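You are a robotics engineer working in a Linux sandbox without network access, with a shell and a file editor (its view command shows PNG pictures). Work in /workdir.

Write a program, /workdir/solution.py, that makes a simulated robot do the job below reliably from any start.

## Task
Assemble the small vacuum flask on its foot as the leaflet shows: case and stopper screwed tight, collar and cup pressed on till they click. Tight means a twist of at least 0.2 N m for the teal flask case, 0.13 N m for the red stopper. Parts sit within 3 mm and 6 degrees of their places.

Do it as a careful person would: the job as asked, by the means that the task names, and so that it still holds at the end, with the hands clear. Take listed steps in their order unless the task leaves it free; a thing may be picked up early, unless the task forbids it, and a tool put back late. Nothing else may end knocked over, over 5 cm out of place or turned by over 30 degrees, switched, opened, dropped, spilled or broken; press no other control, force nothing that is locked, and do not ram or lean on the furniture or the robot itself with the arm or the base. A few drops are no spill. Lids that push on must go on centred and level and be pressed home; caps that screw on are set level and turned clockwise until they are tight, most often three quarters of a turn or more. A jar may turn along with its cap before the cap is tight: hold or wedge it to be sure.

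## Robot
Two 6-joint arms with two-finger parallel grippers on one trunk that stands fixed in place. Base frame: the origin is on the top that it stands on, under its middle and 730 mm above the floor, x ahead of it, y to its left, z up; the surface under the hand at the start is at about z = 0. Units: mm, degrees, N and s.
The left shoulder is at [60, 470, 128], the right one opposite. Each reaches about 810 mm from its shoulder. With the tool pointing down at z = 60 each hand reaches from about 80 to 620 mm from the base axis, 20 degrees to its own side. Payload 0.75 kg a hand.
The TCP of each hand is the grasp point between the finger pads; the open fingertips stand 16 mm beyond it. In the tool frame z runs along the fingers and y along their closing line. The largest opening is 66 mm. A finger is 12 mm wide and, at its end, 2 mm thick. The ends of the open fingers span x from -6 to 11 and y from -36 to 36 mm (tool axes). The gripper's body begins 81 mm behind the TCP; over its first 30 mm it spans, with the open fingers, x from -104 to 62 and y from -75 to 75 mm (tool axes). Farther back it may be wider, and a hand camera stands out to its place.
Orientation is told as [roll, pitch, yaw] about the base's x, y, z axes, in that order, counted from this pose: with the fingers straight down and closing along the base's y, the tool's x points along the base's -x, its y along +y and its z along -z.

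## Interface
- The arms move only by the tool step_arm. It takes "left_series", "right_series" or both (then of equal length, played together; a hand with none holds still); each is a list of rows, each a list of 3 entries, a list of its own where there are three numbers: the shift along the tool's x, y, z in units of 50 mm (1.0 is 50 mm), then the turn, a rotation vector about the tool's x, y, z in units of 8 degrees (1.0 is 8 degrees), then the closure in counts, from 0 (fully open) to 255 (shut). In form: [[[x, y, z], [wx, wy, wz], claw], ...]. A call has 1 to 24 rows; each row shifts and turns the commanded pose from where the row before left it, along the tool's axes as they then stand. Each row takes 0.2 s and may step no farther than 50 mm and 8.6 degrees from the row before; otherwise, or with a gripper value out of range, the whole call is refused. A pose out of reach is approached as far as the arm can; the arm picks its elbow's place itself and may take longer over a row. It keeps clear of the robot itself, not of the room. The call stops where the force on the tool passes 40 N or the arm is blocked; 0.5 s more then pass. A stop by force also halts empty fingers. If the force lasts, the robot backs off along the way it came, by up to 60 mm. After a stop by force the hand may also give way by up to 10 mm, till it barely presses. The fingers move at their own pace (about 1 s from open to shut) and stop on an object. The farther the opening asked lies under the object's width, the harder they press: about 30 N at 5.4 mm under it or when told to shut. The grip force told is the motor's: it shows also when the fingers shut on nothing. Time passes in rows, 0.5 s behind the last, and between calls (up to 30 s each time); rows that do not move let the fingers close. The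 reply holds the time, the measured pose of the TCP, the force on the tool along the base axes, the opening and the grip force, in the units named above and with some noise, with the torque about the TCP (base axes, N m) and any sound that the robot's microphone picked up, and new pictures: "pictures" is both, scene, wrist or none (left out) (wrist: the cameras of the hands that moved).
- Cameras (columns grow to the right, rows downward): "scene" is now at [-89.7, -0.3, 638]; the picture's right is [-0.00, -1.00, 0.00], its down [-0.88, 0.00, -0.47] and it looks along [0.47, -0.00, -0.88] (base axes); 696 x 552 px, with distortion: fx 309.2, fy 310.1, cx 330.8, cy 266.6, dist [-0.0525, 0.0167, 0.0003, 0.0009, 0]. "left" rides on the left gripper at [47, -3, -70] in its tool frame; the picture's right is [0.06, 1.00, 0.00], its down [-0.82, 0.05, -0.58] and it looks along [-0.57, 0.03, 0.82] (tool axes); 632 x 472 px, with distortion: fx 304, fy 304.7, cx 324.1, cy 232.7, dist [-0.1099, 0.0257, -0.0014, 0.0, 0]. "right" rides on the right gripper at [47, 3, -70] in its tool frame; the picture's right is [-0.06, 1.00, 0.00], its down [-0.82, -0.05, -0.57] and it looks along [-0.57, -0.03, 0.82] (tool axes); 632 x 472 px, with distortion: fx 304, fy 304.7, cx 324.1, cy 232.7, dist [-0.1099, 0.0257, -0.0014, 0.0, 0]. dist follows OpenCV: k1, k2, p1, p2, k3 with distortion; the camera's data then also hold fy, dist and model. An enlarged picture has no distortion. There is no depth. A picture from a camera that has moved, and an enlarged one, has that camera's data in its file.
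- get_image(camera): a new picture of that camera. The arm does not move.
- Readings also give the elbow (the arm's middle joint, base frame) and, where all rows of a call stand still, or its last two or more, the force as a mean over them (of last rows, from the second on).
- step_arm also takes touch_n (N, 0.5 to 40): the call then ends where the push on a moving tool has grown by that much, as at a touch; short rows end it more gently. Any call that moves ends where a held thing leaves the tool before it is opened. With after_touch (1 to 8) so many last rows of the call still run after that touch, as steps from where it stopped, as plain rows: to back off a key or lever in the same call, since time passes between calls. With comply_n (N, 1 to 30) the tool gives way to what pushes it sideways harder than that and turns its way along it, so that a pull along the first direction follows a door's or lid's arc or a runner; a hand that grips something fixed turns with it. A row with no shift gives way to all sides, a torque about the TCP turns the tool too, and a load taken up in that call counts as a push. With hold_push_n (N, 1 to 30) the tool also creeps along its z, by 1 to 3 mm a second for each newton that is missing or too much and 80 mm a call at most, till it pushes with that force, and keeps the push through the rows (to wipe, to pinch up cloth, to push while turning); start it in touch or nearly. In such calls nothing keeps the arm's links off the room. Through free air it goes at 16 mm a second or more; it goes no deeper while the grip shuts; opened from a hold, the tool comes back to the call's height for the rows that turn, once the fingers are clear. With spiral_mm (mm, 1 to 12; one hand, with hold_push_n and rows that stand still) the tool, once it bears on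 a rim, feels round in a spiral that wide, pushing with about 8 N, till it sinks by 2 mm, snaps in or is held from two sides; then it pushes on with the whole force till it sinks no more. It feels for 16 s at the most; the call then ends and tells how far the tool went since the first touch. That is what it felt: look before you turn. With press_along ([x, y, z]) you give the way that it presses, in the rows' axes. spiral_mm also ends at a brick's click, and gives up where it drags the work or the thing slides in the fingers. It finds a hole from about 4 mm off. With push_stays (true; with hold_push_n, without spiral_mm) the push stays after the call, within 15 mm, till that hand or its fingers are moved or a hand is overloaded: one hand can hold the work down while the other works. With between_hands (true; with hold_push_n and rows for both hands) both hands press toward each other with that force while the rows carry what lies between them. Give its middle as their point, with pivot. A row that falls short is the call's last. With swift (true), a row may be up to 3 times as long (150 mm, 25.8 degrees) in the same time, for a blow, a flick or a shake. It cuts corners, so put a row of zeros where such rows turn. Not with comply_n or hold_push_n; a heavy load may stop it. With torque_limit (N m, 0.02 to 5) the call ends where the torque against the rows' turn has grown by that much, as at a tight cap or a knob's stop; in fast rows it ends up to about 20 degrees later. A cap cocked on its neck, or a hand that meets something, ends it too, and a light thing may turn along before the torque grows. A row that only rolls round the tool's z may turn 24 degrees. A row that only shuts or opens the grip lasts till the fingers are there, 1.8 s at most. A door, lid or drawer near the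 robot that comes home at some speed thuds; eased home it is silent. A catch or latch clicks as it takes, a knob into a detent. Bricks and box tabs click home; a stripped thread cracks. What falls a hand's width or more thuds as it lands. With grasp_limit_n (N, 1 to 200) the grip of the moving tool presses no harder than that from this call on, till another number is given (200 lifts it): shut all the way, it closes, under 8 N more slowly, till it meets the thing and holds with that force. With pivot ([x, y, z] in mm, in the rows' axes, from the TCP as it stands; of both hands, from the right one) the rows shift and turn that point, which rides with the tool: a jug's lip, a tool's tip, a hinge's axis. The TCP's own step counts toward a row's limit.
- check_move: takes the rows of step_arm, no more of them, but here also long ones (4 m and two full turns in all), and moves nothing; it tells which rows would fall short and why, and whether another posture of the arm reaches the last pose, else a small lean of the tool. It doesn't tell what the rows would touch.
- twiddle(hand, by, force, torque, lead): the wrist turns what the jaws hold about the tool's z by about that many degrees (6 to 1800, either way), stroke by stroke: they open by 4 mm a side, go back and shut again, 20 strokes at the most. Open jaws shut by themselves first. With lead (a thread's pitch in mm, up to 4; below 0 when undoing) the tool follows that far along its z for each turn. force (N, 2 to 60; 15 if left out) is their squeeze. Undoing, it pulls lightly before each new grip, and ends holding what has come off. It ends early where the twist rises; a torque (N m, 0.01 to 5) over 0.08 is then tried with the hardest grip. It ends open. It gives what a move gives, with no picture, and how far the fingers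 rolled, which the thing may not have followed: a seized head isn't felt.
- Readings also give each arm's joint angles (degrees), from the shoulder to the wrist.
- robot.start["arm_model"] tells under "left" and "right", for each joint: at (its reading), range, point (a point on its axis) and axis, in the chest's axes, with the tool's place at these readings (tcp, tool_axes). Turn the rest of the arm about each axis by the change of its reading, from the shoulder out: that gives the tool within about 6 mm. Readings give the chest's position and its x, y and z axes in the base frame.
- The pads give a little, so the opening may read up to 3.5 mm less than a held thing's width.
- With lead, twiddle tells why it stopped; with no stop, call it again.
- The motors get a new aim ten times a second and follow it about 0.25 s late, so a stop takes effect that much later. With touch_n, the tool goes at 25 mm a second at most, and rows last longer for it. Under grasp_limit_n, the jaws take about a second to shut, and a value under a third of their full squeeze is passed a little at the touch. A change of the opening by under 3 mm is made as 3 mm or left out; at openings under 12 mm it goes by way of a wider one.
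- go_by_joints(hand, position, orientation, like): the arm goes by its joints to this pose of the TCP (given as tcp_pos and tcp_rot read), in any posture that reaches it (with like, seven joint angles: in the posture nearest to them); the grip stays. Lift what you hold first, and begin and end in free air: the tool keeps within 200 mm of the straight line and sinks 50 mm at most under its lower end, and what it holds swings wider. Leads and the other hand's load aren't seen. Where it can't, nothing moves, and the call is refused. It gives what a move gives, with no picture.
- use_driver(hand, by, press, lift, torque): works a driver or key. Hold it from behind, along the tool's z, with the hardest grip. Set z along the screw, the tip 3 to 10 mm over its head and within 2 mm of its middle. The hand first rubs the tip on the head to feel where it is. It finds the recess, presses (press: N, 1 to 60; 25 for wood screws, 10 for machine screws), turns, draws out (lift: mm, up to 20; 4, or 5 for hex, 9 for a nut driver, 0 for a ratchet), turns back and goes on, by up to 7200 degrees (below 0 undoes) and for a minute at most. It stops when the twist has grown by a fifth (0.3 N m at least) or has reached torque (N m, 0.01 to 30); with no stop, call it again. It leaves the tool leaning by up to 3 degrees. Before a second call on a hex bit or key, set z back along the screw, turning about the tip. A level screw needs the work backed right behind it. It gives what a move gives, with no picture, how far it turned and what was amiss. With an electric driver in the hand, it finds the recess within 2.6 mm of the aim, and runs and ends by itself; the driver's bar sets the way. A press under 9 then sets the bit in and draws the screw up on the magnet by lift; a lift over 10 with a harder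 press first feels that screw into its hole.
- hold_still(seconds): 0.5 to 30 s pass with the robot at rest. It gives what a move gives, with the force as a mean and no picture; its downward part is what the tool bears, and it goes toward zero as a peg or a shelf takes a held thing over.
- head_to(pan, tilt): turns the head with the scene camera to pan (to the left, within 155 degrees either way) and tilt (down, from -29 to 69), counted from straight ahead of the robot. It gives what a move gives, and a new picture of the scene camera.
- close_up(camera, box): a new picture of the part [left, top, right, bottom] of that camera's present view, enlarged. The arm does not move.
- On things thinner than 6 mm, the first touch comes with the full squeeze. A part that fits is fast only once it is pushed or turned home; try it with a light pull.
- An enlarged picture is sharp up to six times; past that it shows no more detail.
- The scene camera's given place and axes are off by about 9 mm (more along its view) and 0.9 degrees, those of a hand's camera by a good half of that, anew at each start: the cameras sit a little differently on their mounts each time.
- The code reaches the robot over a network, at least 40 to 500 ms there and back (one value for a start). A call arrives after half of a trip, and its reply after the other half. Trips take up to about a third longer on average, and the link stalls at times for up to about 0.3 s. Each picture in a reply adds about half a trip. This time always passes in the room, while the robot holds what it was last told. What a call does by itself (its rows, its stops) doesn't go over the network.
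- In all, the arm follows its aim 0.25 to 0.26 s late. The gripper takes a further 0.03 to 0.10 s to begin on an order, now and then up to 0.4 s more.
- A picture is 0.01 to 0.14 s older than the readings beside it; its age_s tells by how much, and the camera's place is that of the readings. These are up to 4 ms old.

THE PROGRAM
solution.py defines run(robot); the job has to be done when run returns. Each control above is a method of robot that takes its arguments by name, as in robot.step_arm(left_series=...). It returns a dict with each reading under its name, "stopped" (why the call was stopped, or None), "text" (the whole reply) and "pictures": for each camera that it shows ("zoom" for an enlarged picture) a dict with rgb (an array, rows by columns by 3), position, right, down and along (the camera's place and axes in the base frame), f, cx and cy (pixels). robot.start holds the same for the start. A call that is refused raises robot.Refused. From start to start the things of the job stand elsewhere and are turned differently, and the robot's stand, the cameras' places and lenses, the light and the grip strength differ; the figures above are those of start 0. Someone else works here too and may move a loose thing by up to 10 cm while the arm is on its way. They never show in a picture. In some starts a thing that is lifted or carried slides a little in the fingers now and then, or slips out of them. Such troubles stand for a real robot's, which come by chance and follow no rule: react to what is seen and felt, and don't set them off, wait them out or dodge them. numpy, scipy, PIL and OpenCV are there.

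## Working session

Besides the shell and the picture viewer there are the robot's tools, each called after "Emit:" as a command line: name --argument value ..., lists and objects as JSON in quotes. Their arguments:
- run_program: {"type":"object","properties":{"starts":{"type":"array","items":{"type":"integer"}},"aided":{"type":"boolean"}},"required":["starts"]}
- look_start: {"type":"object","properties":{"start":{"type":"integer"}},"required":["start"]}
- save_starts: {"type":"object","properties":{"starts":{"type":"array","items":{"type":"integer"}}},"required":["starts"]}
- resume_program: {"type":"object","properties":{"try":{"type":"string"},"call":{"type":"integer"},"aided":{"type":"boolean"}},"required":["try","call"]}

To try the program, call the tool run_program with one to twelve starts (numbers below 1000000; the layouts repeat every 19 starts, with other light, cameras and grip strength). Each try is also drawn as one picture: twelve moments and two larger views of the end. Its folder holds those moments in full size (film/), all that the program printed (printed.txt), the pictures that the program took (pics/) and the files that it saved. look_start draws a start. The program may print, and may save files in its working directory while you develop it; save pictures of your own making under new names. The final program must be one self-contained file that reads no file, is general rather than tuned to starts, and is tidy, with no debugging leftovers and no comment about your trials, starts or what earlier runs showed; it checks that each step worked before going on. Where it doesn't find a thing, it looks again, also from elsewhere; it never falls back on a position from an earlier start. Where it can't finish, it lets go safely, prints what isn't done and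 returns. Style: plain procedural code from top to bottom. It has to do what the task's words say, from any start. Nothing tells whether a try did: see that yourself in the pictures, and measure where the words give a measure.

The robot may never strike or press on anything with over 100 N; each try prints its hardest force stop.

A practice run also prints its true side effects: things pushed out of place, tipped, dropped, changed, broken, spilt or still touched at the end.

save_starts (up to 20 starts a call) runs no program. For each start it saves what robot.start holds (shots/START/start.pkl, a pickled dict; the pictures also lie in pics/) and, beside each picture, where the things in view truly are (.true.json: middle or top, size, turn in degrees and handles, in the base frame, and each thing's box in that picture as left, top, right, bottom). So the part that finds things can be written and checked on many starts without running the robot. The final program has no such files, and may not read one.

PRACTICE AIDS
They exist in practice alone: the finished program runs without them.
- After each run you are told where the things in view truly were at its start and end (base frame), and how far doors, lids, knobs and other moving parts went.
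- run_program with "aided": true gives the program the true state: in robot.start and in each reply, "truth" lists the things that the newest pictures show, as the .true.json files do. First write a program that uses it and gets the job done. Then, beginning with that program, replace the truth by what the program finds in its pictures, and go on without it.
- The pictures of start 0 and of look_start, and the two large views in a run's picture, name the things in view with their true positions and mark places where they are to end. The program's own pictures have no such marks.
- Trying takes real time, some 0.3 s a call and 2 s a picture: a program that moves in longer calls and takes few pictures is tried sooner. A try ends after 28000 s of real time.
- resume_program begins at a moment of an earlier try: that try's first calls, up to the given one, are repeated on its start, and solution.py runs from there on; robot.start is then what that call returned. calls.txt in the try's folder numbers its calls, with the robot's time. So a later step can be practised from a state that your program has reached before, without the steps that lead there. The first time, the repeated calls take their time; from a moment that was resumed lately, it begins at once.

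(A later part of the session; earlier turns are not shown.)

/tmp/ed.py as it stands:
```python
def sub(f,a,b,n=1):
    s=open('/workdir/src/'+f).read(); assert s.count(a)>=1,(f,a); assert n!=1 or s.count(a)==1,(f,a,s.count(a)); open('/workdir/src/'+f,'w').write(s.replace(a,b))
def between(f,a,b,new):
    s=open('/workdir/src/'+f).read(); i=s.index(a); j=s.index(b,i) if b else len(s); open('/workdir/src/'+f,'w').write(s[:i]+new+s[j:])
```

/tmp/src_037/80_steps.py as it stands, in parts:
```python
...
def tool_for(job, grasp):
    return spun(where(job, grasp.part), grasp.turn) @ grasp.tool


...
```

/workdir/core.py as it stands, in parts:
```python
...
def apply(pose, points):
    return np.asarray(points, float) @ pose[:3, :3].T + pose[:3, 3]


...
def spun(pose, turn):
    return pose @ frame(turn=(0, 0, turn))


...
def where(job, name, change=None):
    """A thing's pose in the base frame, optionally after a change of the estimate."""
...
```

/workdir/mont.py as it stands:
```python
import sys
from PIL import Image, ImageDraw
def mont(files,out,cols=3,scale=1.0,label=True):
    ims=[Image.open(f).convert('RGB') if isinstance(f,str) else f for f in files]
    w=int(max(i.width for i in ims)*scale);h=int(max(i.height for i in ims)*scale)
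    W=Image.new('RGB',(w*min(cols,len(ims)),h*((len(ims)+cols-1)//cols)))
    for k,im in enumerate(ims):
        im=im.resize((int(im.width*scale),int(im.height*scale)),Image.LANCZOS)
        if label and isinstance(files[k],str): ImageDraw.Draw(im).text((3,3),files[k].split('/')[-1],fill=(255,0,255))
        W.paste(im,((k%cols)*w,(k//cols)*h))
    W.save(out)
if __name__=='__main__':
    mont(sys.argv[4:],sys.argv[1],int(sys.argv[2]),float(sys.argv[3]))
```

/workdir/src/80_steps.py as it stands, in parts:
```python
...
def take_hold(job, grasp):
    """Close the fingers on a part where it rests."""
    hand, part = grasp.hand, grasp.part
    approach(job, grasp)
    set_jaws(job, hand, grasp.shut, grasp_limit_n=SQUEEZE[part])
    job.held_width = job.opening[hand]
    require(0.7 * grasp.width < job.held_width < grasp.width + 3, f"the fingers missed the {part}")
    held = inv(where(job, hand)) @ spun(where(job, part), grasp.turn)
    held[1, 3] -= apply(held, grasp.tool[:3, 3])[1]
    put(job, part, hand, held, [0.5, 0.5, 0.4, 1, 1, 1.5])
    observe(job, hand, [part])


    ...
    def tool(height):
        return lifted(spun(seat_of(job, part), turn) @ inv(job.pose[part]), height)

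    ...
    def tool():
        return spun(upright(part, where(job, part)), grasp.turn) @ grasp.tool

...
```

Emit:
run_program --starts '[65,61,54,64,56,76]'

```text
start 65: the program ran to its end; ended at 2162 s after 959 calls; force stops 0; side effects: none; picture: runs/052_start65/film.png
truly, at the start (base frame, mm): black liner cushion middle [237.0, -204.0, 10.0], turned 153.0 degrees; silvered glass liner middle [474.0, -205.0, 24.0], turned -136.0 degrees; orange shoulder ring middle [309.0, 160.0, 7.0], turned 65.0 degrees; white mouth seal middle [195.0, -89.0, 6.0], turned 118.0 degrees; teal flask case middle [472.0, 68.0, 24.0], turned 167.0 degrees; cream pouring collar middle [291.0, -309.0, 11.0], turned 167.0 degrees; red stopper middle [337.0, -171.0, 15.0], turned -171.0 degrees; cream cup middle [457.0, -96.0, 29.0], turned -90.0 degrees; flask foot middle [300.0, -70.0, 16.0], turned -90.0 degrees; flask leaflet middle [627.0, -62.0, 133.0], turned -91.0 degrees
truly, at the end (base frame, mm): black liner cushion middle [300.0, -70.0, 27.0], turned 153.0 degrees; silvered glass liner middle [300.0, -70.0, 99.0], turned -149.0 degrees; orange shoulder ring middle [300.0, -70.0, 152.0], turned 43.0 degrees; white mouth seal middle [300.0, -70.0, 172.0], turned 69.0 degrees; teal flask case middle [410.0, -316.0, 41.0], turned 15.0 degrees; cream pouring collar middle [291.0, -309.0, 11.0], turned 167.0 degrees; red stopper middle [337.0, -171.0, 15.0], turned -171.0 degrees; cream cup middle [457.0, -96.0, 29.0], turned -90.0 degrees; burnt flower die middle [270.0, 540.0, 16.0], turned -90.0 degrees; silver foil guide middle [310.0, 720.0, 40.0], turned -90.0 degrees; new flower die middle [310.0, 720.0, 32.0], turned -90.0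 degrees; black die frame middle [310.0, 720.0, 29.0], turned -90.0 degrees
#282 Trouble: the case can't be brought to its seat as it is held.
#334 Trouble: the case is not where it was.
#378 Trouble: the case is not where it was.
#422 Trouble: the case is not where it was.
#482 Trouble: the case is not where it was.
#526 Trouble: the case is not where it was.
#570 Trouble: the case is not where it was.
#618 Trouble: the case is not where it was.
#674 Trouble: the case is not where it was.
#718 Trouble: the case is not where it was.
#766 Trouble: the case is not where it was.
#810 Trouble: the case is not where it was.
#858 Trouble: the case is not where it was.
#914 Trouble: the case is not where it was.
#958 Trouble: the case is not where it was.
#959 Not done: case, collar, stopper, cup.

start 61: the program ran to its end; ended at 1190 s after 570 calls; force stops 0; side effects: none; picture: runs/052_start61/film.png
truly, at the start (base frame, mm): black liner cushion middle [241.0, -145.0, 10.0], turned 88.0 degrees; silvered glass liner middle [391.0, 288.0, 24.0], turned -127.0 degrees; orange shoulder ring middle [281.0, -32.0, 7.0], turned -81.0 degrees; white mouth seal middle [201.0, 391.0, 6.0], turned -88.0 degrees; teal flask case middle [107.0, -135.0, 24.0], turned -36.0 degrees; cream pouring collar middle [360.0, -44.0, 11.0], turned 59.0 degrees; red stopper middle [414.0, 73.0, 15.0], turned -51.0 degrees; cream cup middle [335.0, -280.0, 29.0], turned 68.0 degrees; flask foot middle [250.0, 80.0, 16.0], turned -90.0 degrees; flask leaflet middle [574.0, 80.0, 133.0], turned -90.0 degrees
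truly, at the end (base frame, mm): black liner cushion middle [250.0, 80.0, 27.0], turned 58.0 degrees; silvered glass liner middle [250.0, 80.0, 99.0], turned -60.0 degrees; orange shoulder ring middle [250.0, 80.0, 152.0], turned -102.0 degrees; white mouth seal middle [250.0, 80.0, 172.0], turned -2.0 degrees; teal flask case middle [240.0, -202.0, 41.0], turned 44.0 degrees; cream pouring collar middle [360.0, -44.0, 11.0], turned 59.0 degrees; red stopper middle [414.0, 73.0, 15.0], turned -51.0 degrees; cream cup middle [335.0, -280.0, 29.0], turned 68.0 degrees; burnt flower die middle [220.0, 690.0, 16.0], turned -90.0 degrees
#210 Trouble: the case can't be brought to its seat as it is held.
#245 Trouble: the case can't be brought to its seat as it is held.
#279 Trouble: the case can't be brought to its seat as it is held.
#307 Trouble: the case can't be brought to its seat as it is held.
#338 Trouble: the case can't be brought to its seat as it is held.
#361 Trouble: the case is not where it was.
#386 Trouble: the case is not where it was.
#411 Trouble: the case is not where it was.
#428 Trouble: the case is not where it was.
#453 Trouble: the case is not where it was.
#470 Trouble: the case is not where it was.
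#495 Trouble: the case is not where it was.
#519 Trouble: the case is not where it was.
#543 Trouble: the case is not where it was.
#568 Trouble: the case is not where it was.
#570 Not done: case, collar, stopper, cup.

start 54: the program ran to its end; ended at 2269 s after 1344 calls; force stops 1, the hardest at 45 N; side effects: none; picture: runs/052_start54/film.png
truly, at the start (base frame, mm): black liner cushion middle [179.0, -15.0, 10.0], turned 92.0 degrees; silvered glass liner middle [63.0, 121.0, 24.0], turned -115.0 degrees; orange shoulder ring middle [221.0, 293.0, 7.0], turned 73.0 degrees; white mouth seal middle [361.0, 315.0, 6.0], turned -137.0 degrees; teal flask case middle [369.0, -68.0, 24.0], turned 138.0 degrees; cream pouring collar middle [317.0, -234.0, 11.0], turned 53.0 degrees; red stopper middle [208.0, -104.0, 15.0], turned 133.0 degrees; cream cup middle [396.0, 121.0, 29.0], turned -7.0 degrees; flask foot middle [250.0, 80.0, 16.0], turned -90.0 degrees; flask leaflet middle [565.0, 96.0, 133.0], turned -90.0 degrees
truly, at the end (base frame, mm): black liner cushion middle [251.0, 79.0, 27.0], turned 54.0 degrees; silvered glass liner middle [252.0, 80.0, 99.0], turned -152.0 degrees; orange shoulder ring middle [252.0, 80.0, 152.0], turned 64.0 degrees; white mouth seal middle [252.0, 80.0, 172.0], turned -175.0 degrees; teal flask case middle [358.0, 376.0, 24.0], turned -95.0 degrees; cream pouring collar middle [317.0, -234.0, 11.0], turned 53.0 degrees; red stopper middle [208.0, -104.0, 15.0], turned 133.0 degrees; cream cup middle [396.0, 121.0, 29.0], turned -7.0 degrees; burnt flower die middle [220.0, 690.0, 16.0], turned -90.0 degrees
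#275 Trouble: the case can't be brought to its seat as it is held.
#307 Trouble: the case can't be brought to its seat as it is held.
#333 Trouble: the case can't be brought to its seat as it is held.
#365 Trouble: the case can't be brought to its seat as it is held.
#391 Trouble: the case can't be brought to its seat as it is held.
#422 Trouble: the case can't be brought to its seat as it is held.
#455 Trouble: the case can't be brought to its seat as it is held.
#489 Trouble: the case can't be brought to its seat as it is held.
#549 Trouble: the case can't be brought to its seat as it is held.
#582 Trouble: the case can't be brought to its seat as it is held.
#642 Trouble: the case can't be brought to its seat as it is held.
#701 Trouble: the case can't be brought to its seat as it is held.
#1045 Trouble: the fingers missed the case.
#1046 Trouble: the left arm was stopped: stopped in row 13 (left hand): the force on the tool passed its limit at 45 N (the readings are from after the stop); the commanded pose is now the measured one.
#1341 Trouble: the left arm was stopped: stopped in row 2 (left hand): the arm was blocked (hand on something outside); the commanded pose is now the measured one.
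#1344 Not done: case, collar, stopper, cup.

start 64: the program ran to its end; ended at 1300 s after 697 calls; force stops 0; side effects: none; picture: runs/052_start64/film.png
truly, at the start (base frame, mm): black liner cushion middle [165.0, -90.0, 10.0], turned -92.0 degrees; silvered glass liner middle [230.0, 158.0, 24.0], turned 121.0 degrees; orange shoulder ring middle [362.0, 373.0, 7.0], turned -160.0 degrees; white mouth seal middle [414.0, 268.0, 6.0], turned -89.0 degrees; teal flask case middle [350.0, -78.0, 24.0], turned 111.0 degrees; cream pouring collar middle [446.0, 68.0, 11.0], turned 93.0 degrees; red stopper middle [194.0, -257.0, 15.0], turned -67.0 degrees; cream cup middle [310.0, -170.0, 29.0], turned 175.0 degrees; flask foot middle [300.0, 30.0, 16.0], turned -90.0 degrees; flask leaflet middle [607.0, -6.0, 133.0], turned -85.0 degrees
truly, at the end (base frame, mm): black liner cushion middle [301.0, 29.0, 27.0], turned -173.0 degrees; silvered glass liner middle [300.0, 29.0, 99.0], turned -25.0 degrees; orange shoulder ring middle [300.0, 29.0, 152.0], turned 163.0 degrees; white mouth seal middle [300.0, 30.0, 172.0], turned -118.0 degrees; teal flask case middle [318.0, -269.0, 88.0], turned -65.0 degrees; cream pouring collar middle [446.0, 68.0, 11.0], turned 93.0 degrees; red stopper middle [194.0, -257.0, 15.0], turned -67.0 degrees; cream cup middle [310.0, -170.0, 29.0], turned 175.0 degrees; burnt flower die middle [270.0, 640.0, 16.0], turned -90.0 degrees; silver foil guide middle [310.0, 820.0, 40.0], turned -90.0 degrees; black die frame middle [310.0, 820.0, 29.0], turned -90.0 degrees
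#259 Trouble: the case can't be brought to its seat as it is held.
#297 Trouble: the case can't be brought to its seat as it is held.
#328 Trouble: the case can't be brought to its seat as it is held.
#354 Trouble: the case can't be brought to its seat as it is held.
#383 Trouble: the case can't be brought to its seat as it is held.
#414 Trouble: the case can't be brought to its seat as it is held.
#447 Trouble: the case can't be brought to its seat as it is held.
solution.py:705: RuntimeWarning: Mean of empty slice.
  score = (ridges[v, u] * np.c_[a * a - b * b, 2 * a * b]).sum(2).mean(1)
  ret = um.true_divide(
#478 Trouble: the case can't be brought to its seat as it is held.
#511 Trouble: the case can't be brought to its seat as it is held.
solution.py:705: RuntimeWarning: Mean of empty slice.
  score = (ridges[v, u] * np.c_[a * a - b * b, 2 * a * b]).sum(2).mean(1)
  ret = um.true_divide(
#543 Trouble: the case can't be brought to its seat as it is held.
#573 Trouble: the case can't be brought to its seat as it is held.
#596 Trouble: the case is turned otherwise.
#615 Trouble: the case can't be brought to its seat as it is held.
solution.py:705: RuntimeWarning: Mean of empty slice.
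  score = (ridges[v, u] * np.c_[a * a - b * b, 2 * a * b]).sum(2).mean(1)
  ret = um.true_divide(
#649 Trouble: the case can't be brought to its seat as it is held.
#680 Trouble: the case can't be brought to its seat as it is held.
#697 Not done: case, collar, stopper, cup.

start 56: the program ran to its end; ended at 1161 s after 704 calls; force stops 0; side effects: none; picture: runs/052_start56/film.png
truly, at the start (base frame, mm): black liner cushion middle [454.0, 178.0, 10.0], turned -127.0 degrees; silvered glass liner middle [242.0, 243.0, 24.0], turned -22.0 degrees; orange shoulder ring middle [187.0, 89.0, 7.0], turned -158.0 degrees; white mouth seal middle [319.0, 363.0, 6.0], turned 166.0 degrees; teal flask case middle [398.0, -166.0, 24.0], turned 97.0 degrees; cream pouring collar middle [106.0, -23.0, 11.0], turned -13.0 degrees; red stopper middle [256.0, -196.0, 15.0], turned 161.0 degrees; cream cup middle [137.0, -109.0, 29.0], turned -94.0 degrees; flask foot middle [300.0, 30.0, 16.0], turned -90.0 degrees; flask leaflet middle [615.0, 33.0, 133.0], turned -87.0 degrees
truly, at the end (base frame, mm): black liner cushion middle [299.0, 30.0, 27.0], turned -166.0 degrees; silvered glass liner middle [299.0, 30.0, 99.0], turned -30.0 degrees; orange shoulder ring middle [299.0, 30.0, 152.0], turned -98.0 degrees; white mouth seal middle [299.0, 30.0, 172.0], turned 128.0 degrees; teal flask case middle [332.0, -278.0, 88.0], turned 154.0 degrees; cream pouring collar middle [106.0, -23.0, 11.0], turned -13.0 degrees; red stopper middle [256.0, -196.0, 15.0], turned 161.0 degrees; cream cup middle [137.0, -109.0, 29.0], turned -94.0 degrees; burnt flower die middle [270.0, 640.0, 16.0], turned -90.0 degrees; silver foil guide middle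 [310.0, 820.0, 40.0], turned -90.0 degrees; black die frame middle [310.0, 820.0, 29.0], turned -90.0 degrees
#230 Trouble: the case can't be brought to its seat as it is held.
#266 Trouble: the case can't be brought to its seat as it is held.
#298 Trouble: the case can't be brought to its seat as it is held.
#330 Trouble: the case can't be brought to its seat as it is held.
#362 Trouble: the case can't be brought to its seat as it is held.
#393 Trouble: the case can't be brought to its seat as it is held.
solution.py:705: RuntimeWarning: Mean of empty slice.
  score = (ridges[v, u] * np.c_[a * a - b * b, 2 * a * b]).sum(2).mean(1)
  ret = um.true_divide(
#430 Trouble: the case can't be brought to its seat as it is held.
#462 Trouble: the case can't be brought to its seat as it is held.
#498 Trouble: the case can't be brought to its seat as it is held.
solution.py:705: RuntimeWarning: Mean of empty slice.
  score = (ridges[v, u] * np.c_[a * a - b * b, 2 * a * b]).sum(2).mean(1)
  ret = um.true_divide(
#529 Trouble: the case can't be brought to its seat as it is held.
#560 Trouble: the case can't be brought to its seat as it is held.
#597 Trouble: the case can't be brought to its seat as it is held.
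solution.py:705: RuntimeWarning: Mean of empty slice.
  score = (ridges[v, u] * np.c_[a * a - b * b, 2 * a * b]).sum(2).mean(1)
  ret = um.true_divide(
#626 Trouble: the case can't be brought to its seat as it is held.
#658 Trouble: the case can't be brought to its seat as it is held.
#690 Trouble: the case can't be brought to its seat as it is held.
#704 Not done: case, collar, stopper, cup.

start 76: the program ran to its end; ended at 746 s after 456 calls; force stops 0; side effects: none; picture: runs/052_start76/film.png
truly, at the start (base frame, mm): black liner cushion middle [226.0, 178.0, 10.0], turned -175.0 degrees; silvered glass liner middle [259.0, 303.0, 24.0], turned 67.0 degrees; orange shoulder ring middle [93.0, 129.0, 7.0], turned -72.0 degrees; white mouth seal middle [108.0, 38.0, 6.0], turned -49.0 degrees; teal flask case middle [379.0, -123.0, 24.0], turned -6.0 degrees; cream pouring collar middle [252.0, -195.0, 11.0], turned -10.0 degrees; red stopper middle [420.0, 25.0, 15.0], turned -72.0 degrees; cream cup middle [273.0, -320.0, 29.0], turned -162.0 degrees; flask foot middle [250.0, 30.0, 16.0], turned -90.0 degrees; flask leaflet middle [575.0, -8.0, 133.0], turned -89.0 degrees
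truly, at the end (base frame, mm): black liner cushion middle [250.0, 29.0, 27.0], turned 166.0 degrees; silvered glass liner middle [250.0, 28.0, 99.0], turned -30.0 degrees; orange shoulder ring middle [250.0, 28.0, 152.0], turned 7.0 degrees; white mouth seal middle [249.0, 27.0, 172.0], turned -30.0 degrees; teal flask case middle [361.0, -159.0, 41.0], turned 134.0 degrees; cream pouring collar middle [250.0, -197.0, 11.0], turned -9.0 degrees; red stopper middle [420.0, 25.0, 15.0], turned -72.0 degrees; cream cup middle [273.0, -320.0, 29.0], turned -162.0 degrees; burnt flower die middle [220.0, 640.0, 16.0], turned -90.0 degrees; silver foil guide middle [260.0, 820.0, 40.0], turned -90.0 degrees; new flower die middle [260.0, 820.0, 32.0], turned -90.0 degrees; black die frame middle [260.0, 820.0, 29.0], turned -90.0 degrees
#238 Trouble: the case can't be brought to its seat as it is held.
#265 Trouble: the case can't be brought to its seat as it is held.
#297 Trouble: the case can't be brought to its seat as it is held.
#322 Trouble: the case can't be brought to its seat as it is held.
#358 Trouble: the case can't be brought to its seat as it is held.
#374 Trouble: the case is not where it was.
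#383 Trouble: the case is not where it was.
#392 Trouble: the case is not where it was.
#401 Trouble: the case is not where it was.
#410 Trouble: the case is not where it was.
#419 Trouble: the case is not where it was.
#428 Trouble: the case is not where it was.
#437 Trouble: the case is not where it was.
#446 Trouble: the case is not where it was.
#455 Trouble: the case is not where it was.
#456 Not done: case, collar, stopper, cup.
```

```bash
cd /workdir; python3 - <<'E'
exec(open('/tmp/ed.py').read())
sub('80_steps.py','''    held = inv(where(job, hand)) @ spun(where(job, part), grasp.turn)
    held[1, 3] -= apply(held, grasp.tool[:3, 3])[1]
''','''    held = inv(where(job, hand)) @ where(job, part)
    held[1, 3] -= (inv(where(job, hand)) @ tool_for(job, grasp))[1, 3]
''')
E
sed -n '/#35[0-9] /,/#384 /p' runs/052_start76/dev.txt | cut -c1-200 | grep -v "step_arm" | head -40;  sed -n '/#28[0-9] /,/#335 /p' runs/052_start65/dev.txt | cut -c1-200 | grep -v "step_arm" | head -40
```

```text
    087@356 right case share 0.72 n 481 surprise 1.1 step [ 0.64 -0.15 -0.35 -0.07 -0.08 -0.02] sd [2.37 3.31 0.53] 
    088@358 right case share 0.71 n 479 surprise 0.3 step [ 0.02 -0.   -0.12  0.    0.    0.  ] sd [0.23 0.27 0.42] 
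< pick None cpu 6.5
> insert
!! Trouble: the case can't be brought to its seat as it is held.
> lay_out
    089@360 right case share 0.78 n 479 surprise 0.3 step [-0.01  0.03 -0.14  0.01 -0.02  0.01] sd [0.17 0.2  0.36] 
> lower right case 0 10
< lower 24.597643157755233 cpu 0.0
  #363 591.8s go_by_joints r {} at [ 325.1 -127.1   55.4] F [-0.4, -1.3, 2.9] open 57.0 grip 32.2  
< lay_out None cpu 2.9
> survey
   SPIN 0 handle heading 0.0
   SPIN 0 handle heading 0.0
< survey None cpu 3.1
> mount case
> way_to_seat case
< way_to_seat part=case tilt=-100 width=59 shut=0 opening=66 back=90 cost=1.5 hand=right turn=330 cpu 1.0
> pick
    090@374 right case share 0.20 n 378 surprise 3.7 step [-3.61 -5.11 -5.53 -0.08 -0.1   0.1 ] sd [1.59 2.37 2.22] 
!! Trouble: the case is not where it was.
> survey
   SPIN 0 handle heading 0.0
   SPIN 0 handle heading 0.0
< survey None cpu 2.8
> mount case
> way_to_seat case
< way_to_seat part=case tilt=-80 width=59 shut=0 opening=66 back=90 cost=2.1 hand=right turn=330 cpu 1.1
> pick
    091@383 right case share 0.23 n 501 surprise 3.6 step [-4.18 -5.74  4.22  0.02  0.13  0.19] sd [1.69 2.4  2.26] 
!! Trouble: the case is not where it was.
    077@282 right case share 0.78 n 452 surprise 0.9 step [ 0.34  0.04  0.48 -0.   -0.01 -0.01] sd [0.31 0.19 0.39] 
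< pick None cpu 5.2
> insert
!! Trouble: the case can't be brought to its seat as it is held.
> lay_out
    078@285 right case share 0.78 n 453 surprise 0.3 step [-0.2  -0.49  0.38 -0.21  0.21 -0.02] sd [7.52 7.43 1.54] 
> lower right case 0 10
< lower 21.096686351434595 cpu 0.0
  #288 487.8s go_by_joints r {} at [ 402.8 -267.    57.3] F [1.4, 0.6, 4.7] open 57.5 grip 29.9  
< lay_out None cpu 3.7
> survey
< survey None cpu 1.5
> hunt case
   SPIN 0 handle heading 0.0
< hunt None cpu 9.7
> mount case
> way_to_seat case
< way_to_seat part=case tilt=-70 width=59 shut=0 opening=66 back=90 cost=0.8 hand=right turn=330 cpu 1.1
> pick
    079@334 right case share 0.09 n 503 surprise 2.8 step [-5.03 -7.82  3.1  -0.33  0.23  0.15] sd [2.16 3.28 4.79] 
!! Trouble: the case is not where it was.
```

```bash
cd /workdir; python3 mont.py /tmp/m.jpg 2 0.6 runs/052_start76/m09[01]_case.jpg runs/052_start65/m079_case.jpg $(ls runs/052_start61/m*_case.jpg | tail -1)
```

```text
(no output)
```

View /tmp/m.jpg

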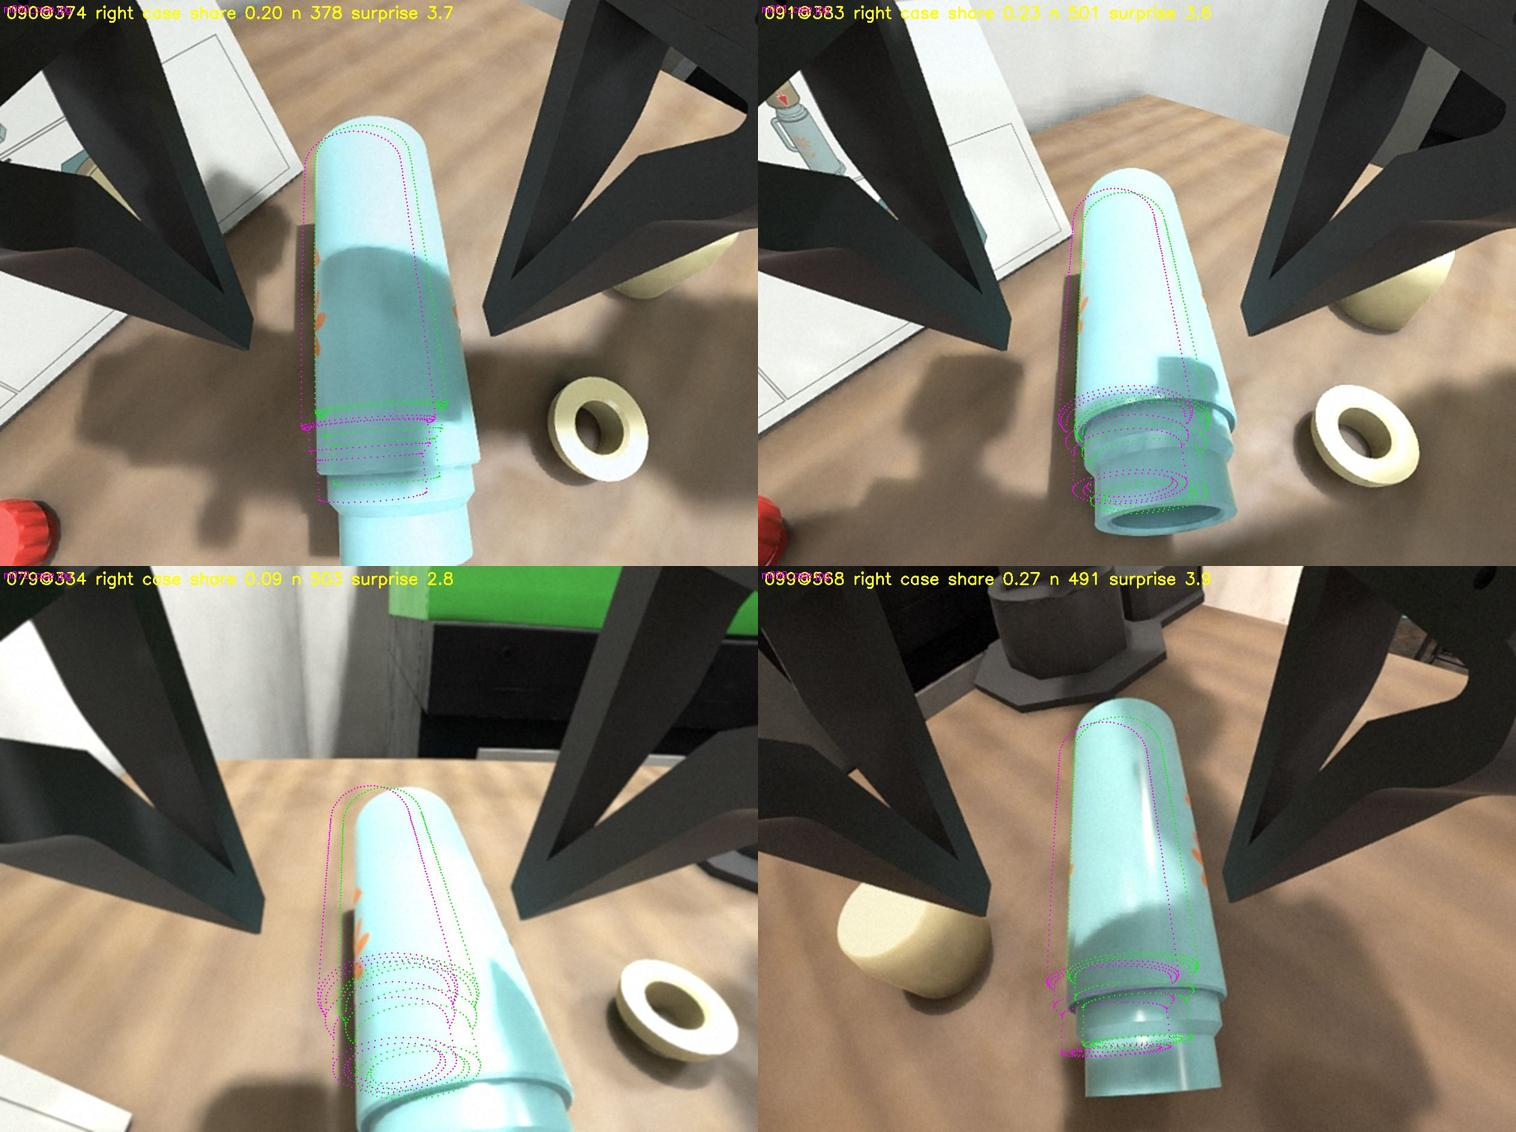

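```bash
cd /workdir && ls && cat build.sh && wc -l src/*.py && ls runs | tail -10
```

```text
__pycache__
build.sh
core.py
dev
devtools.py
fing.py
lib0.py
meas.py
mkstate.py
mont.py
pics
plate.py
runs
shots
solution.py
src
start0
sysid.py
sysid2.py
#!/bin/sh
# usage: build.sh [extra files...]
cd /workdir; cat src/[0-9]*.py > core.py; cat core.py "$@" > solution.py; python3 -m py_compile solution.py
  222 src/10_geometry.py
  197 src/20_estimate.py
  314 src/30_outline.py
  233 src/40_find.py
  188 src/50_motion.py
  354 src/60_plan.py
  195 src/70_look.py
  379 src/80_steps.py
 2082 total
050_start51
050_start52
050_start63
051_start63
052_start54
052_start56
052_start61
052_start64
052_start65
052_start76
```

```bash
cd /workdir && cat src/80_steps.py
```

```text
# ---------------------------------------------------------------- taking and placing

def hover(job, grasp):
    """Bring the open fingers up to a part, looking at it twice on the way."""
    hand, part = grasp.hand, grasp.part

    def look():
        before = where(job, part)
        if not observe(job, hand, [part]):
            if not on_stack(job, part, before):
                forget(job, part)
            raise RuntimeError(f"the {part} is not where it was")
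        require(abs(gap(before, where(job, part))[5]) < 15, f"the {part} is turned otherwise")

    job.grasp = grasp
    set_jaws(job, hand, grasp.opening)
    travel(job, hand, backed(hand, tool_for(job, grasp), grasp.back))
    loosen(job, part, [2, 2, 0, 0, 0, 1])
    look()
    settle(job, hand, backed(hand, tool_for(job, grasp), grasp.back - 22), within=2.5)
    look()


def approach(job, grasp):
    """Bring the open fingers round a part."""
    hover(job, grasp)
    close_in(job, grasp.hand, tool_for(job, grasp))


def take_hold(job, grasp):
    """Close the fingers on a part where it rests."""
    hand, part = grasp.hand, grasp.part
    approach(job, grasp)
    set_jaws(job, hand, grasp.shut, grasp_limit_n=SQUEEZE[part])
    job.held_width = job.opening[hand]
    require(0.7 * grasp.width < job.held_width < grasp.width + 3, f"the fingers missed the {part}")
    held = inv(where(job, hand)) @ where(job, part)
    held[1, 3] -= (inv(where(job, hand)) @ tool_for(job, grasp))[1, 3]
    put(job, part, hand, held, [0.5, 0.5, 0.4, 1, 1, 1.5])
    observe(job, hand, [part])


def pick(job, grasp):
    """Take a part from where it rests and lift it."""
    hand, part = grasp.hand, grasp.part
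    up = rise(job, part, where(job, part))
    take_hold(job, grasp)
    slide_to(job, hand, lifted(where(job, hand), up))
    require(observe(job, hand, [part]), f"the {part} sits badly in the fingers")


def release(job, hand, opening):
    """Let go of what a hand holds, and draw the fingers back from it."""
    part = load_of(job, hand)
    if part and push(job, hand) > 5:
        take_aim(job, hand)
    if part:
        put(job, part, None, where(job, part), [1, 1, 1, 1.5, 1.5, 0.1])
    set_jaws(job, hand, opening)
    if part in LONG and tilt_of(where(job, part)) < 30:
        # Drawn straight back, a finger that brushed it or its handle would tip it.
        slide_to(job, hand, lifted(where(job, hand), 25), 6)
    slide_to(job, hand, backed(hand, where(job, hand), 45))


def turn_at(job, grasp, goal):
    """The turn about its axis with which the held part is best set down at a goal, if any."""
    room = room_at(job, grasp.hand, grasp.part, goal)
    room.opening = grasp.opening
    return best_turn(job, grasp.hand, goal, free_turns(grasp.part), inv(job.pose[grasp.part]),
                     room, 45, rise(job, grasp.part, goal))[1]


def lower(job, hand, part, goal, height, within):
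    """Lower a held part to this height over a goal, or till it bears. Gives the height left."""
    descend(job, hand, job.pose[part][:3, 3], lifted(goal, height)[:3, 3], within,
            goal[2, 3] + SEAT[part][2] + 3)
    return where(job, part)[2, 3] - goal[2, 3]


def set_down(job, grasp, place):
    """Lower a held part onto the table, and leave it there to be found anew."""
    observe(job, grasp.hand, [grasp.part])
    lower(job, grasp.hand, grasp.part, place, 0, 10)
    release(job, grasp.hand, grasp.opening)
    park(job, grasp.hand)
    lose(job, grasp.part)


def drag(job, grasp, place):
    """Draw a part along the table, where it can't fall."""
    shift = (place - where(job, grasp.part))[:3, 3]
    take_hold(job, grasp)
    slide_to(job, grasp.hand, frame(shift + [0, 0, 2]) @ where(job, grasp.hand), 6)
    set_down(job, grasp, place)


def lay_out(job, grasp, *wished):
    """Set a held part down on the table: as wished, or else as well as the hand can."""
    hand, part = grasp.hand, grasp.part
    tilts = {"liner": (90, 80, 100, 70, 110),
             "case": (90, 0, 80, 100, 70, 110)}.get(part, (0, *ON_EDGE, 180, 30))
    others = (islice(spare_places(job, hand, part, tilt), 64) for tilt in tilts)
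    for place in chain(wished, *others):
        turn = turn_at(job, grasp, lifted(place, 4))
        if turn is not None:
            tool = spun(place, turn) @ inv(job.pose[part])
            travel(job, hand, lifted(tool, 30))
            set_down(job, grasp, place)
            return
    raise RuntimeError(f"there is no place to put the {part} down")


def insert(job, grasp):
    """Bring a held part into its seat and let go of it."""
    hand, part = grasp.hand, grasp.part
    _, _, loose, free = SEAT[part]

    def best_side():
        turn = turn_at(job, grasp, seat_of(job, part))
        require(turn is not None, f"the {part} can't be brought to its seat as it is held")
        return turn

    def tool(height):
        return lifted(spun(seat_of(job, part), turn) @ inv(job.pose[part]), height)

    def look():
        seen = observe(job, hand, [part, "foot", *job.done[-2:]])
        require(part in seen, f"the {part} sits badly in the fingers")
        return seen

    def down(height, within):
        return lower(job, hand, part, seat_of(job, part), height, within)

    top = ["foot", *job.done][-1]
    for _ in range(3):
        turn, held = best_side(), job.pose[part]
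        peek(job, hand, tool(free + 5), top)
        require({"foot", *job.done[-2:]} & set(look()), f"the {top} is not where it was")
        if angle(held[:3, 2], job.pose[part][:3, 2]) > 5:
            turn = best_side()
        travel(job, hand, tool(free + 20))
        settle(job, hand, tool(free + 13), job.pose[part][:3, 3], 2.5)
        down(free + 5, 1.2)
        look()
        if tilt_of(where(job, part)) > 2.5:
            settle(job, hand, tool(free + 8), job.pose[part][:3, 3], 2.5)
        down(free + 1.5, 0.8)
        within = 1 if part in LONG else 0.5
        centre(job, hand, job.pose[part][:3, 3], seat_of(job, part)[:3, 3], within)
        if part == "case" and down(110, 1.5) < 115:
            look()
            slide_to(job, hand, tool(35), 8)
            find_handle(job, look_closer(job, part), 12)
            slide_to(job, hand, tool(25), 4)
            look()
        # The finger inside the seal can meet the liner's rim before the seal is down.
        if down(loose - 1, 1.2) < loose + (7.5 if part == "seal" else 5.5):
            release(job, hand, grasp.opening)
            inspect(job, hand, part, loose)
            return
        slide_to(job, hand, lifted(where(job, hand), rise(job, part, where(job, part))))
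    raise RuntimeError(f"the {part} does not go into its seat")


def straighten(job, grasp):
    """Stand a leaning case upright; if it were lifted off, the foot might come along."""
    hand, part, loose = grasp.hand, grasp.part, SEAT[grasp.part][2]
    take_hold(job, grasp)
    pose, seat = where(job, part), seat_of(job, part)
    lean = Rotation.align_vectors([(0, 0, 1)], [pose[:3, 2]])[0].as_rotvec(degrees=True)
    goal = frame(lifted(seat, loose + 2)[:3, 3], lean) @ frame(-pose[:3, 3]) @ pose
    slide_to(job, hand, goal @ inv(job.pose[part]), 3)
    observe(job, hand, [part, "foot"])
    lower(job, hand, part, seat, loose - 1, 0.8)
    release(job, hand, grasp.opening)
    inspect(job, hand, part, loose)


def is_seated(job, part, height):
    """Whether a part is level, centred and no higher than this over its seat."""
    pose = where(job, part)
    x, y, z = (pose - seat_of(job, part))[:3, 3]
    return np.hypot(x, y) < 2.5 and z < height + 3.8 and tilt_of(pose) < 4.5


def inspect(job, hand, part, height):
    """See that a part which was let go of rests in its seat, at about this height."""
    picture = photograph(job, hand)
    measure(job, picture, "foot")
    put_in_seat(job, part, height)
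    if not track(job, picture, part, [3, 3, 4, 8, 8, 0]):
        require(seen_closely(job, part), f"the {part} is not in its seat")
    require(is_seated(job, part, height), f"the {part} sits askew")


# ---------------------------------------------------------------- making fast

# For the screwed parts: how deep the fingers reach down them, the jaws' opening, their
# squeeze, and the twist (N m) to end at.
SCREWED = {"case": (11, 62, 28, 0.3), "stopper": (9, 50, 20, 0.22)}
# How many catches have to have clicked in when a part is done.
CLICKS = {"collar": 1, "stopper": 1, "cup": 2}


def turn_down(job, hand, rows, pace, torque):
    """Turn what the fingers hold clockwise under a light push. True where the twist ended it."""
    for _ in range(0, rows, 20):
        steps = [np.array([0, 0, 0, 0, 0, pace])] * 20
        send_rows(job, hand, steps, hold_push_n=3, torque_limit=torque)
        if job.reply["stopped"]:
            return "torque" in job.reply["stopped"]
    return False


def press(job, hand, force, **options):
    downward = (-where(job, hand)[2, :3]).tolist()
    send_rows(job, hand, [np.zeros(6)] * 10, hold_push_n=force, press_along=downward, **options)


def hold_collar(job, hand):
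    """Grip the collar from the side and keep it down, as it would turn with the stopper."""
    approach(job, from_beside(job, hand, "collar", 11))
    set_jaws(job, hand, 0, grasp_limit_n=20)
    require(job.opening[hand] > 40, "the fingers missed the collar")
    press(job, hand, 3, push_stays=True)


def screw(job, grasp, squeeze, strokes, lowest=-np.inf):
    """Turn a part, stroke by stroke, till it is this low or its twist stops even a slow turn."""
    hand, part, clicks = grasp.hand, grasp.part, job.clicks
    torque, tight = SCREWED[part][3], False

    def tool():
        return spun(upright(part, where(job, part)), grasp.turn) @ grasp.tool

    hover(job, grasp)
    for _ in range(strokes):
        wound = np.r_[job.joints[hand][:5], -160 * JOINT_SIGN[hand][5]]
        follow(job, hand, joint_path(hand, job.joints[hand], wound, 35))
        loosen(job, part, [0.5, 0.5, 3, 0.3, 0.3, 0])
        require(part in observe(job, hand, ["foot", part]), f"the {part} is not where it was")
        if upright(part, where(job, part))[2, 3] < SEAT[part][1] + lowest:
            break
        rolled = inv(tool()) @ where(job, hand)
        close_in(job, hand, spun(tool(), np.degrees(np.arctan2(rolled[1, 0], rolled[0, 0]))))
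        set_jaws(job, hand, 0, grasp_limit_n=squeeze)
        require(job.opening[hand] > grasp.opening - 25, f"the fingers missed the {part}")
        tight = turn_down(job, hand, 60, 5, torque) and turn_down(job, hand, 20, 1, torque)
        take_aim(job, hand)
        set_jaws(job, hand, grasp.opening)
        # The fingers creep down as they turn, and must be clear before the wrist unwinds.
        slide_to(job, hand, lifted(where(job, hand), (tool() - where(job, hand))[2, 3] + 15))
        if tight or job.clicks < clicks:
            break
    slide_to(job, hand, backed(hand, where(job, hand), 30))
    require(job.clicks >= clicks, "the collar has sprung loose")
    return tight


def tighten(job, part):
    """Screw a part tight. The stopper is first run down lightly, so as not to cock the collar."""
    depth, opening, squeeze, _ = SCREWED[part]
    grasp = from_above(job, part, depth, opening, (0, 1.5, 3))
    hand, helper = grasp.hand, other_hand(grasp.hand)
    if part == "stopper":
        screw(job, grasp, 11, 4, 1.5)
        park(job, hand)
        hold_collar(job, helper)
    require(screw(job, grasp, squeeze, 8), f"the {part} does not get tight")
    if part == "stopper":
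        release(job, helper, 66)
    inspect(job, hand, part, 0)


def press_home(job, part):
    """Press on a part with both fingertips, harder and harder, till it clicks."""
    opening = 20 if part == "cup" else 42 if "stopper" in stacked(job) else 36
    grasp = from_above(job, part, -4, opening, (0, 10, -10, 20, -20))
    hand = grasp.hand
    approach(job, grasp)
    for force in (8, 16, 23, 30):
        if force < 20 or job.clicks < CLICKS[part]:
            press(job, hand, force)
    take_aim(job, hand)
    slide_to(job, hand, backed(hand, where(job, hand), 12))
    release(job, hand, 60)
    require(job.clicks >= CLICKS[part], f"the {part} did not click")
    inspect(job, hand, part, 0)
    park(job, hand)


# ---------------------------------------------------------------- the job

def mount(job, part):
    """Take one step toward having a part home on the stack, and note it when it is."""
    if not is_seated(job, part, SEAT[part][2]):
        grasp = way_to_seat(job, part)
        if grasp is None:
            grasp, place = way_to_table(job, part)
            pick(job, grasp)
            lay_out(job, grasp, place)
            return
        place = way_to_drag(job, grasp)
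        if place is not None:
            drag(job, grasp, place)
            return
        if part == "case" and on_stack(job, part, where(job, part)):
            straighten(job, grasp)
        else:
            pick(job, grasp)
            insert(job, grasp)
        park(job, grasp.hand)
    elif not seen_closely(job, part):
        lose(job, part)
        raise RuntimeError(f"the {part} is not in its seat")
    if job.clicks < CLICKS.get(part, 0):
        press_home(job, "collar" if part == "stopper" else part)
    if part in SCREWED:
        tighten(job, part)
    require(job.clicks >= CLICKS.get(part, 0), "the collar has sprung loose")
    job.done.append(part)


def clear_hands(job):
    """Put down what is held, open what is shut, and take both hands out of the way."""
    for hand in HANDS:
        part = load_of(job, hand)
        if part:
            pose = where(job, part)
            if on_stack(job, part, pose):
                slide_to(job, hand, lifted(where(job, hand), rise(job, part, pose)))
            lay_out(job, job.grasp)
        elif job.claw[hand] == 255 and job.opening[hand] > 3:
            release(job, hand, job.opening[hand] + 12)
        park(job, hand)


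def let_go(job):
    """As a last resort, lower what is still held till it bears, and open the fingers."""
    for hand in HANDS:
        with suppress(RuntimeError, job.robot.Refused):
            if load_of(job, hand):
                park(job, hand)
                for _ in range(100):
                    if push(job, hand) > 6:
                        break
                    sink(job, hand, 4)
                release(job, hand, 66)


def run(robot):
    job = new_job(robot)
    for hand in HANDS:
        find_fingers(job, hand)
    aim_head(job)
    for _ in range(40):
        try:
            clear_hands(job)
            if len(job.failed) > 14:
                break
            survey(job)
            if len(job.done) == len(PARTS):
                print("The flask is assembled.")
                return
            if "foot" not in job.pose:
                hunt(job, "foot")
            for hand in HANDS:
                if hand not in job.calibrated:
                    calibrate(job, hand)
            part = PARTS[len(job.done)]
            if part not in job.pose:
                hunt(job, part)
            mount(job, part)
        except Exception as trouble:
            print(f"Trouble: {trouble}.")
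            job.failed.append(job.grasp)
    let_go(job)
    print("Not done: " + ", ".join(PARTS[len(job.done):]) + ".")
```

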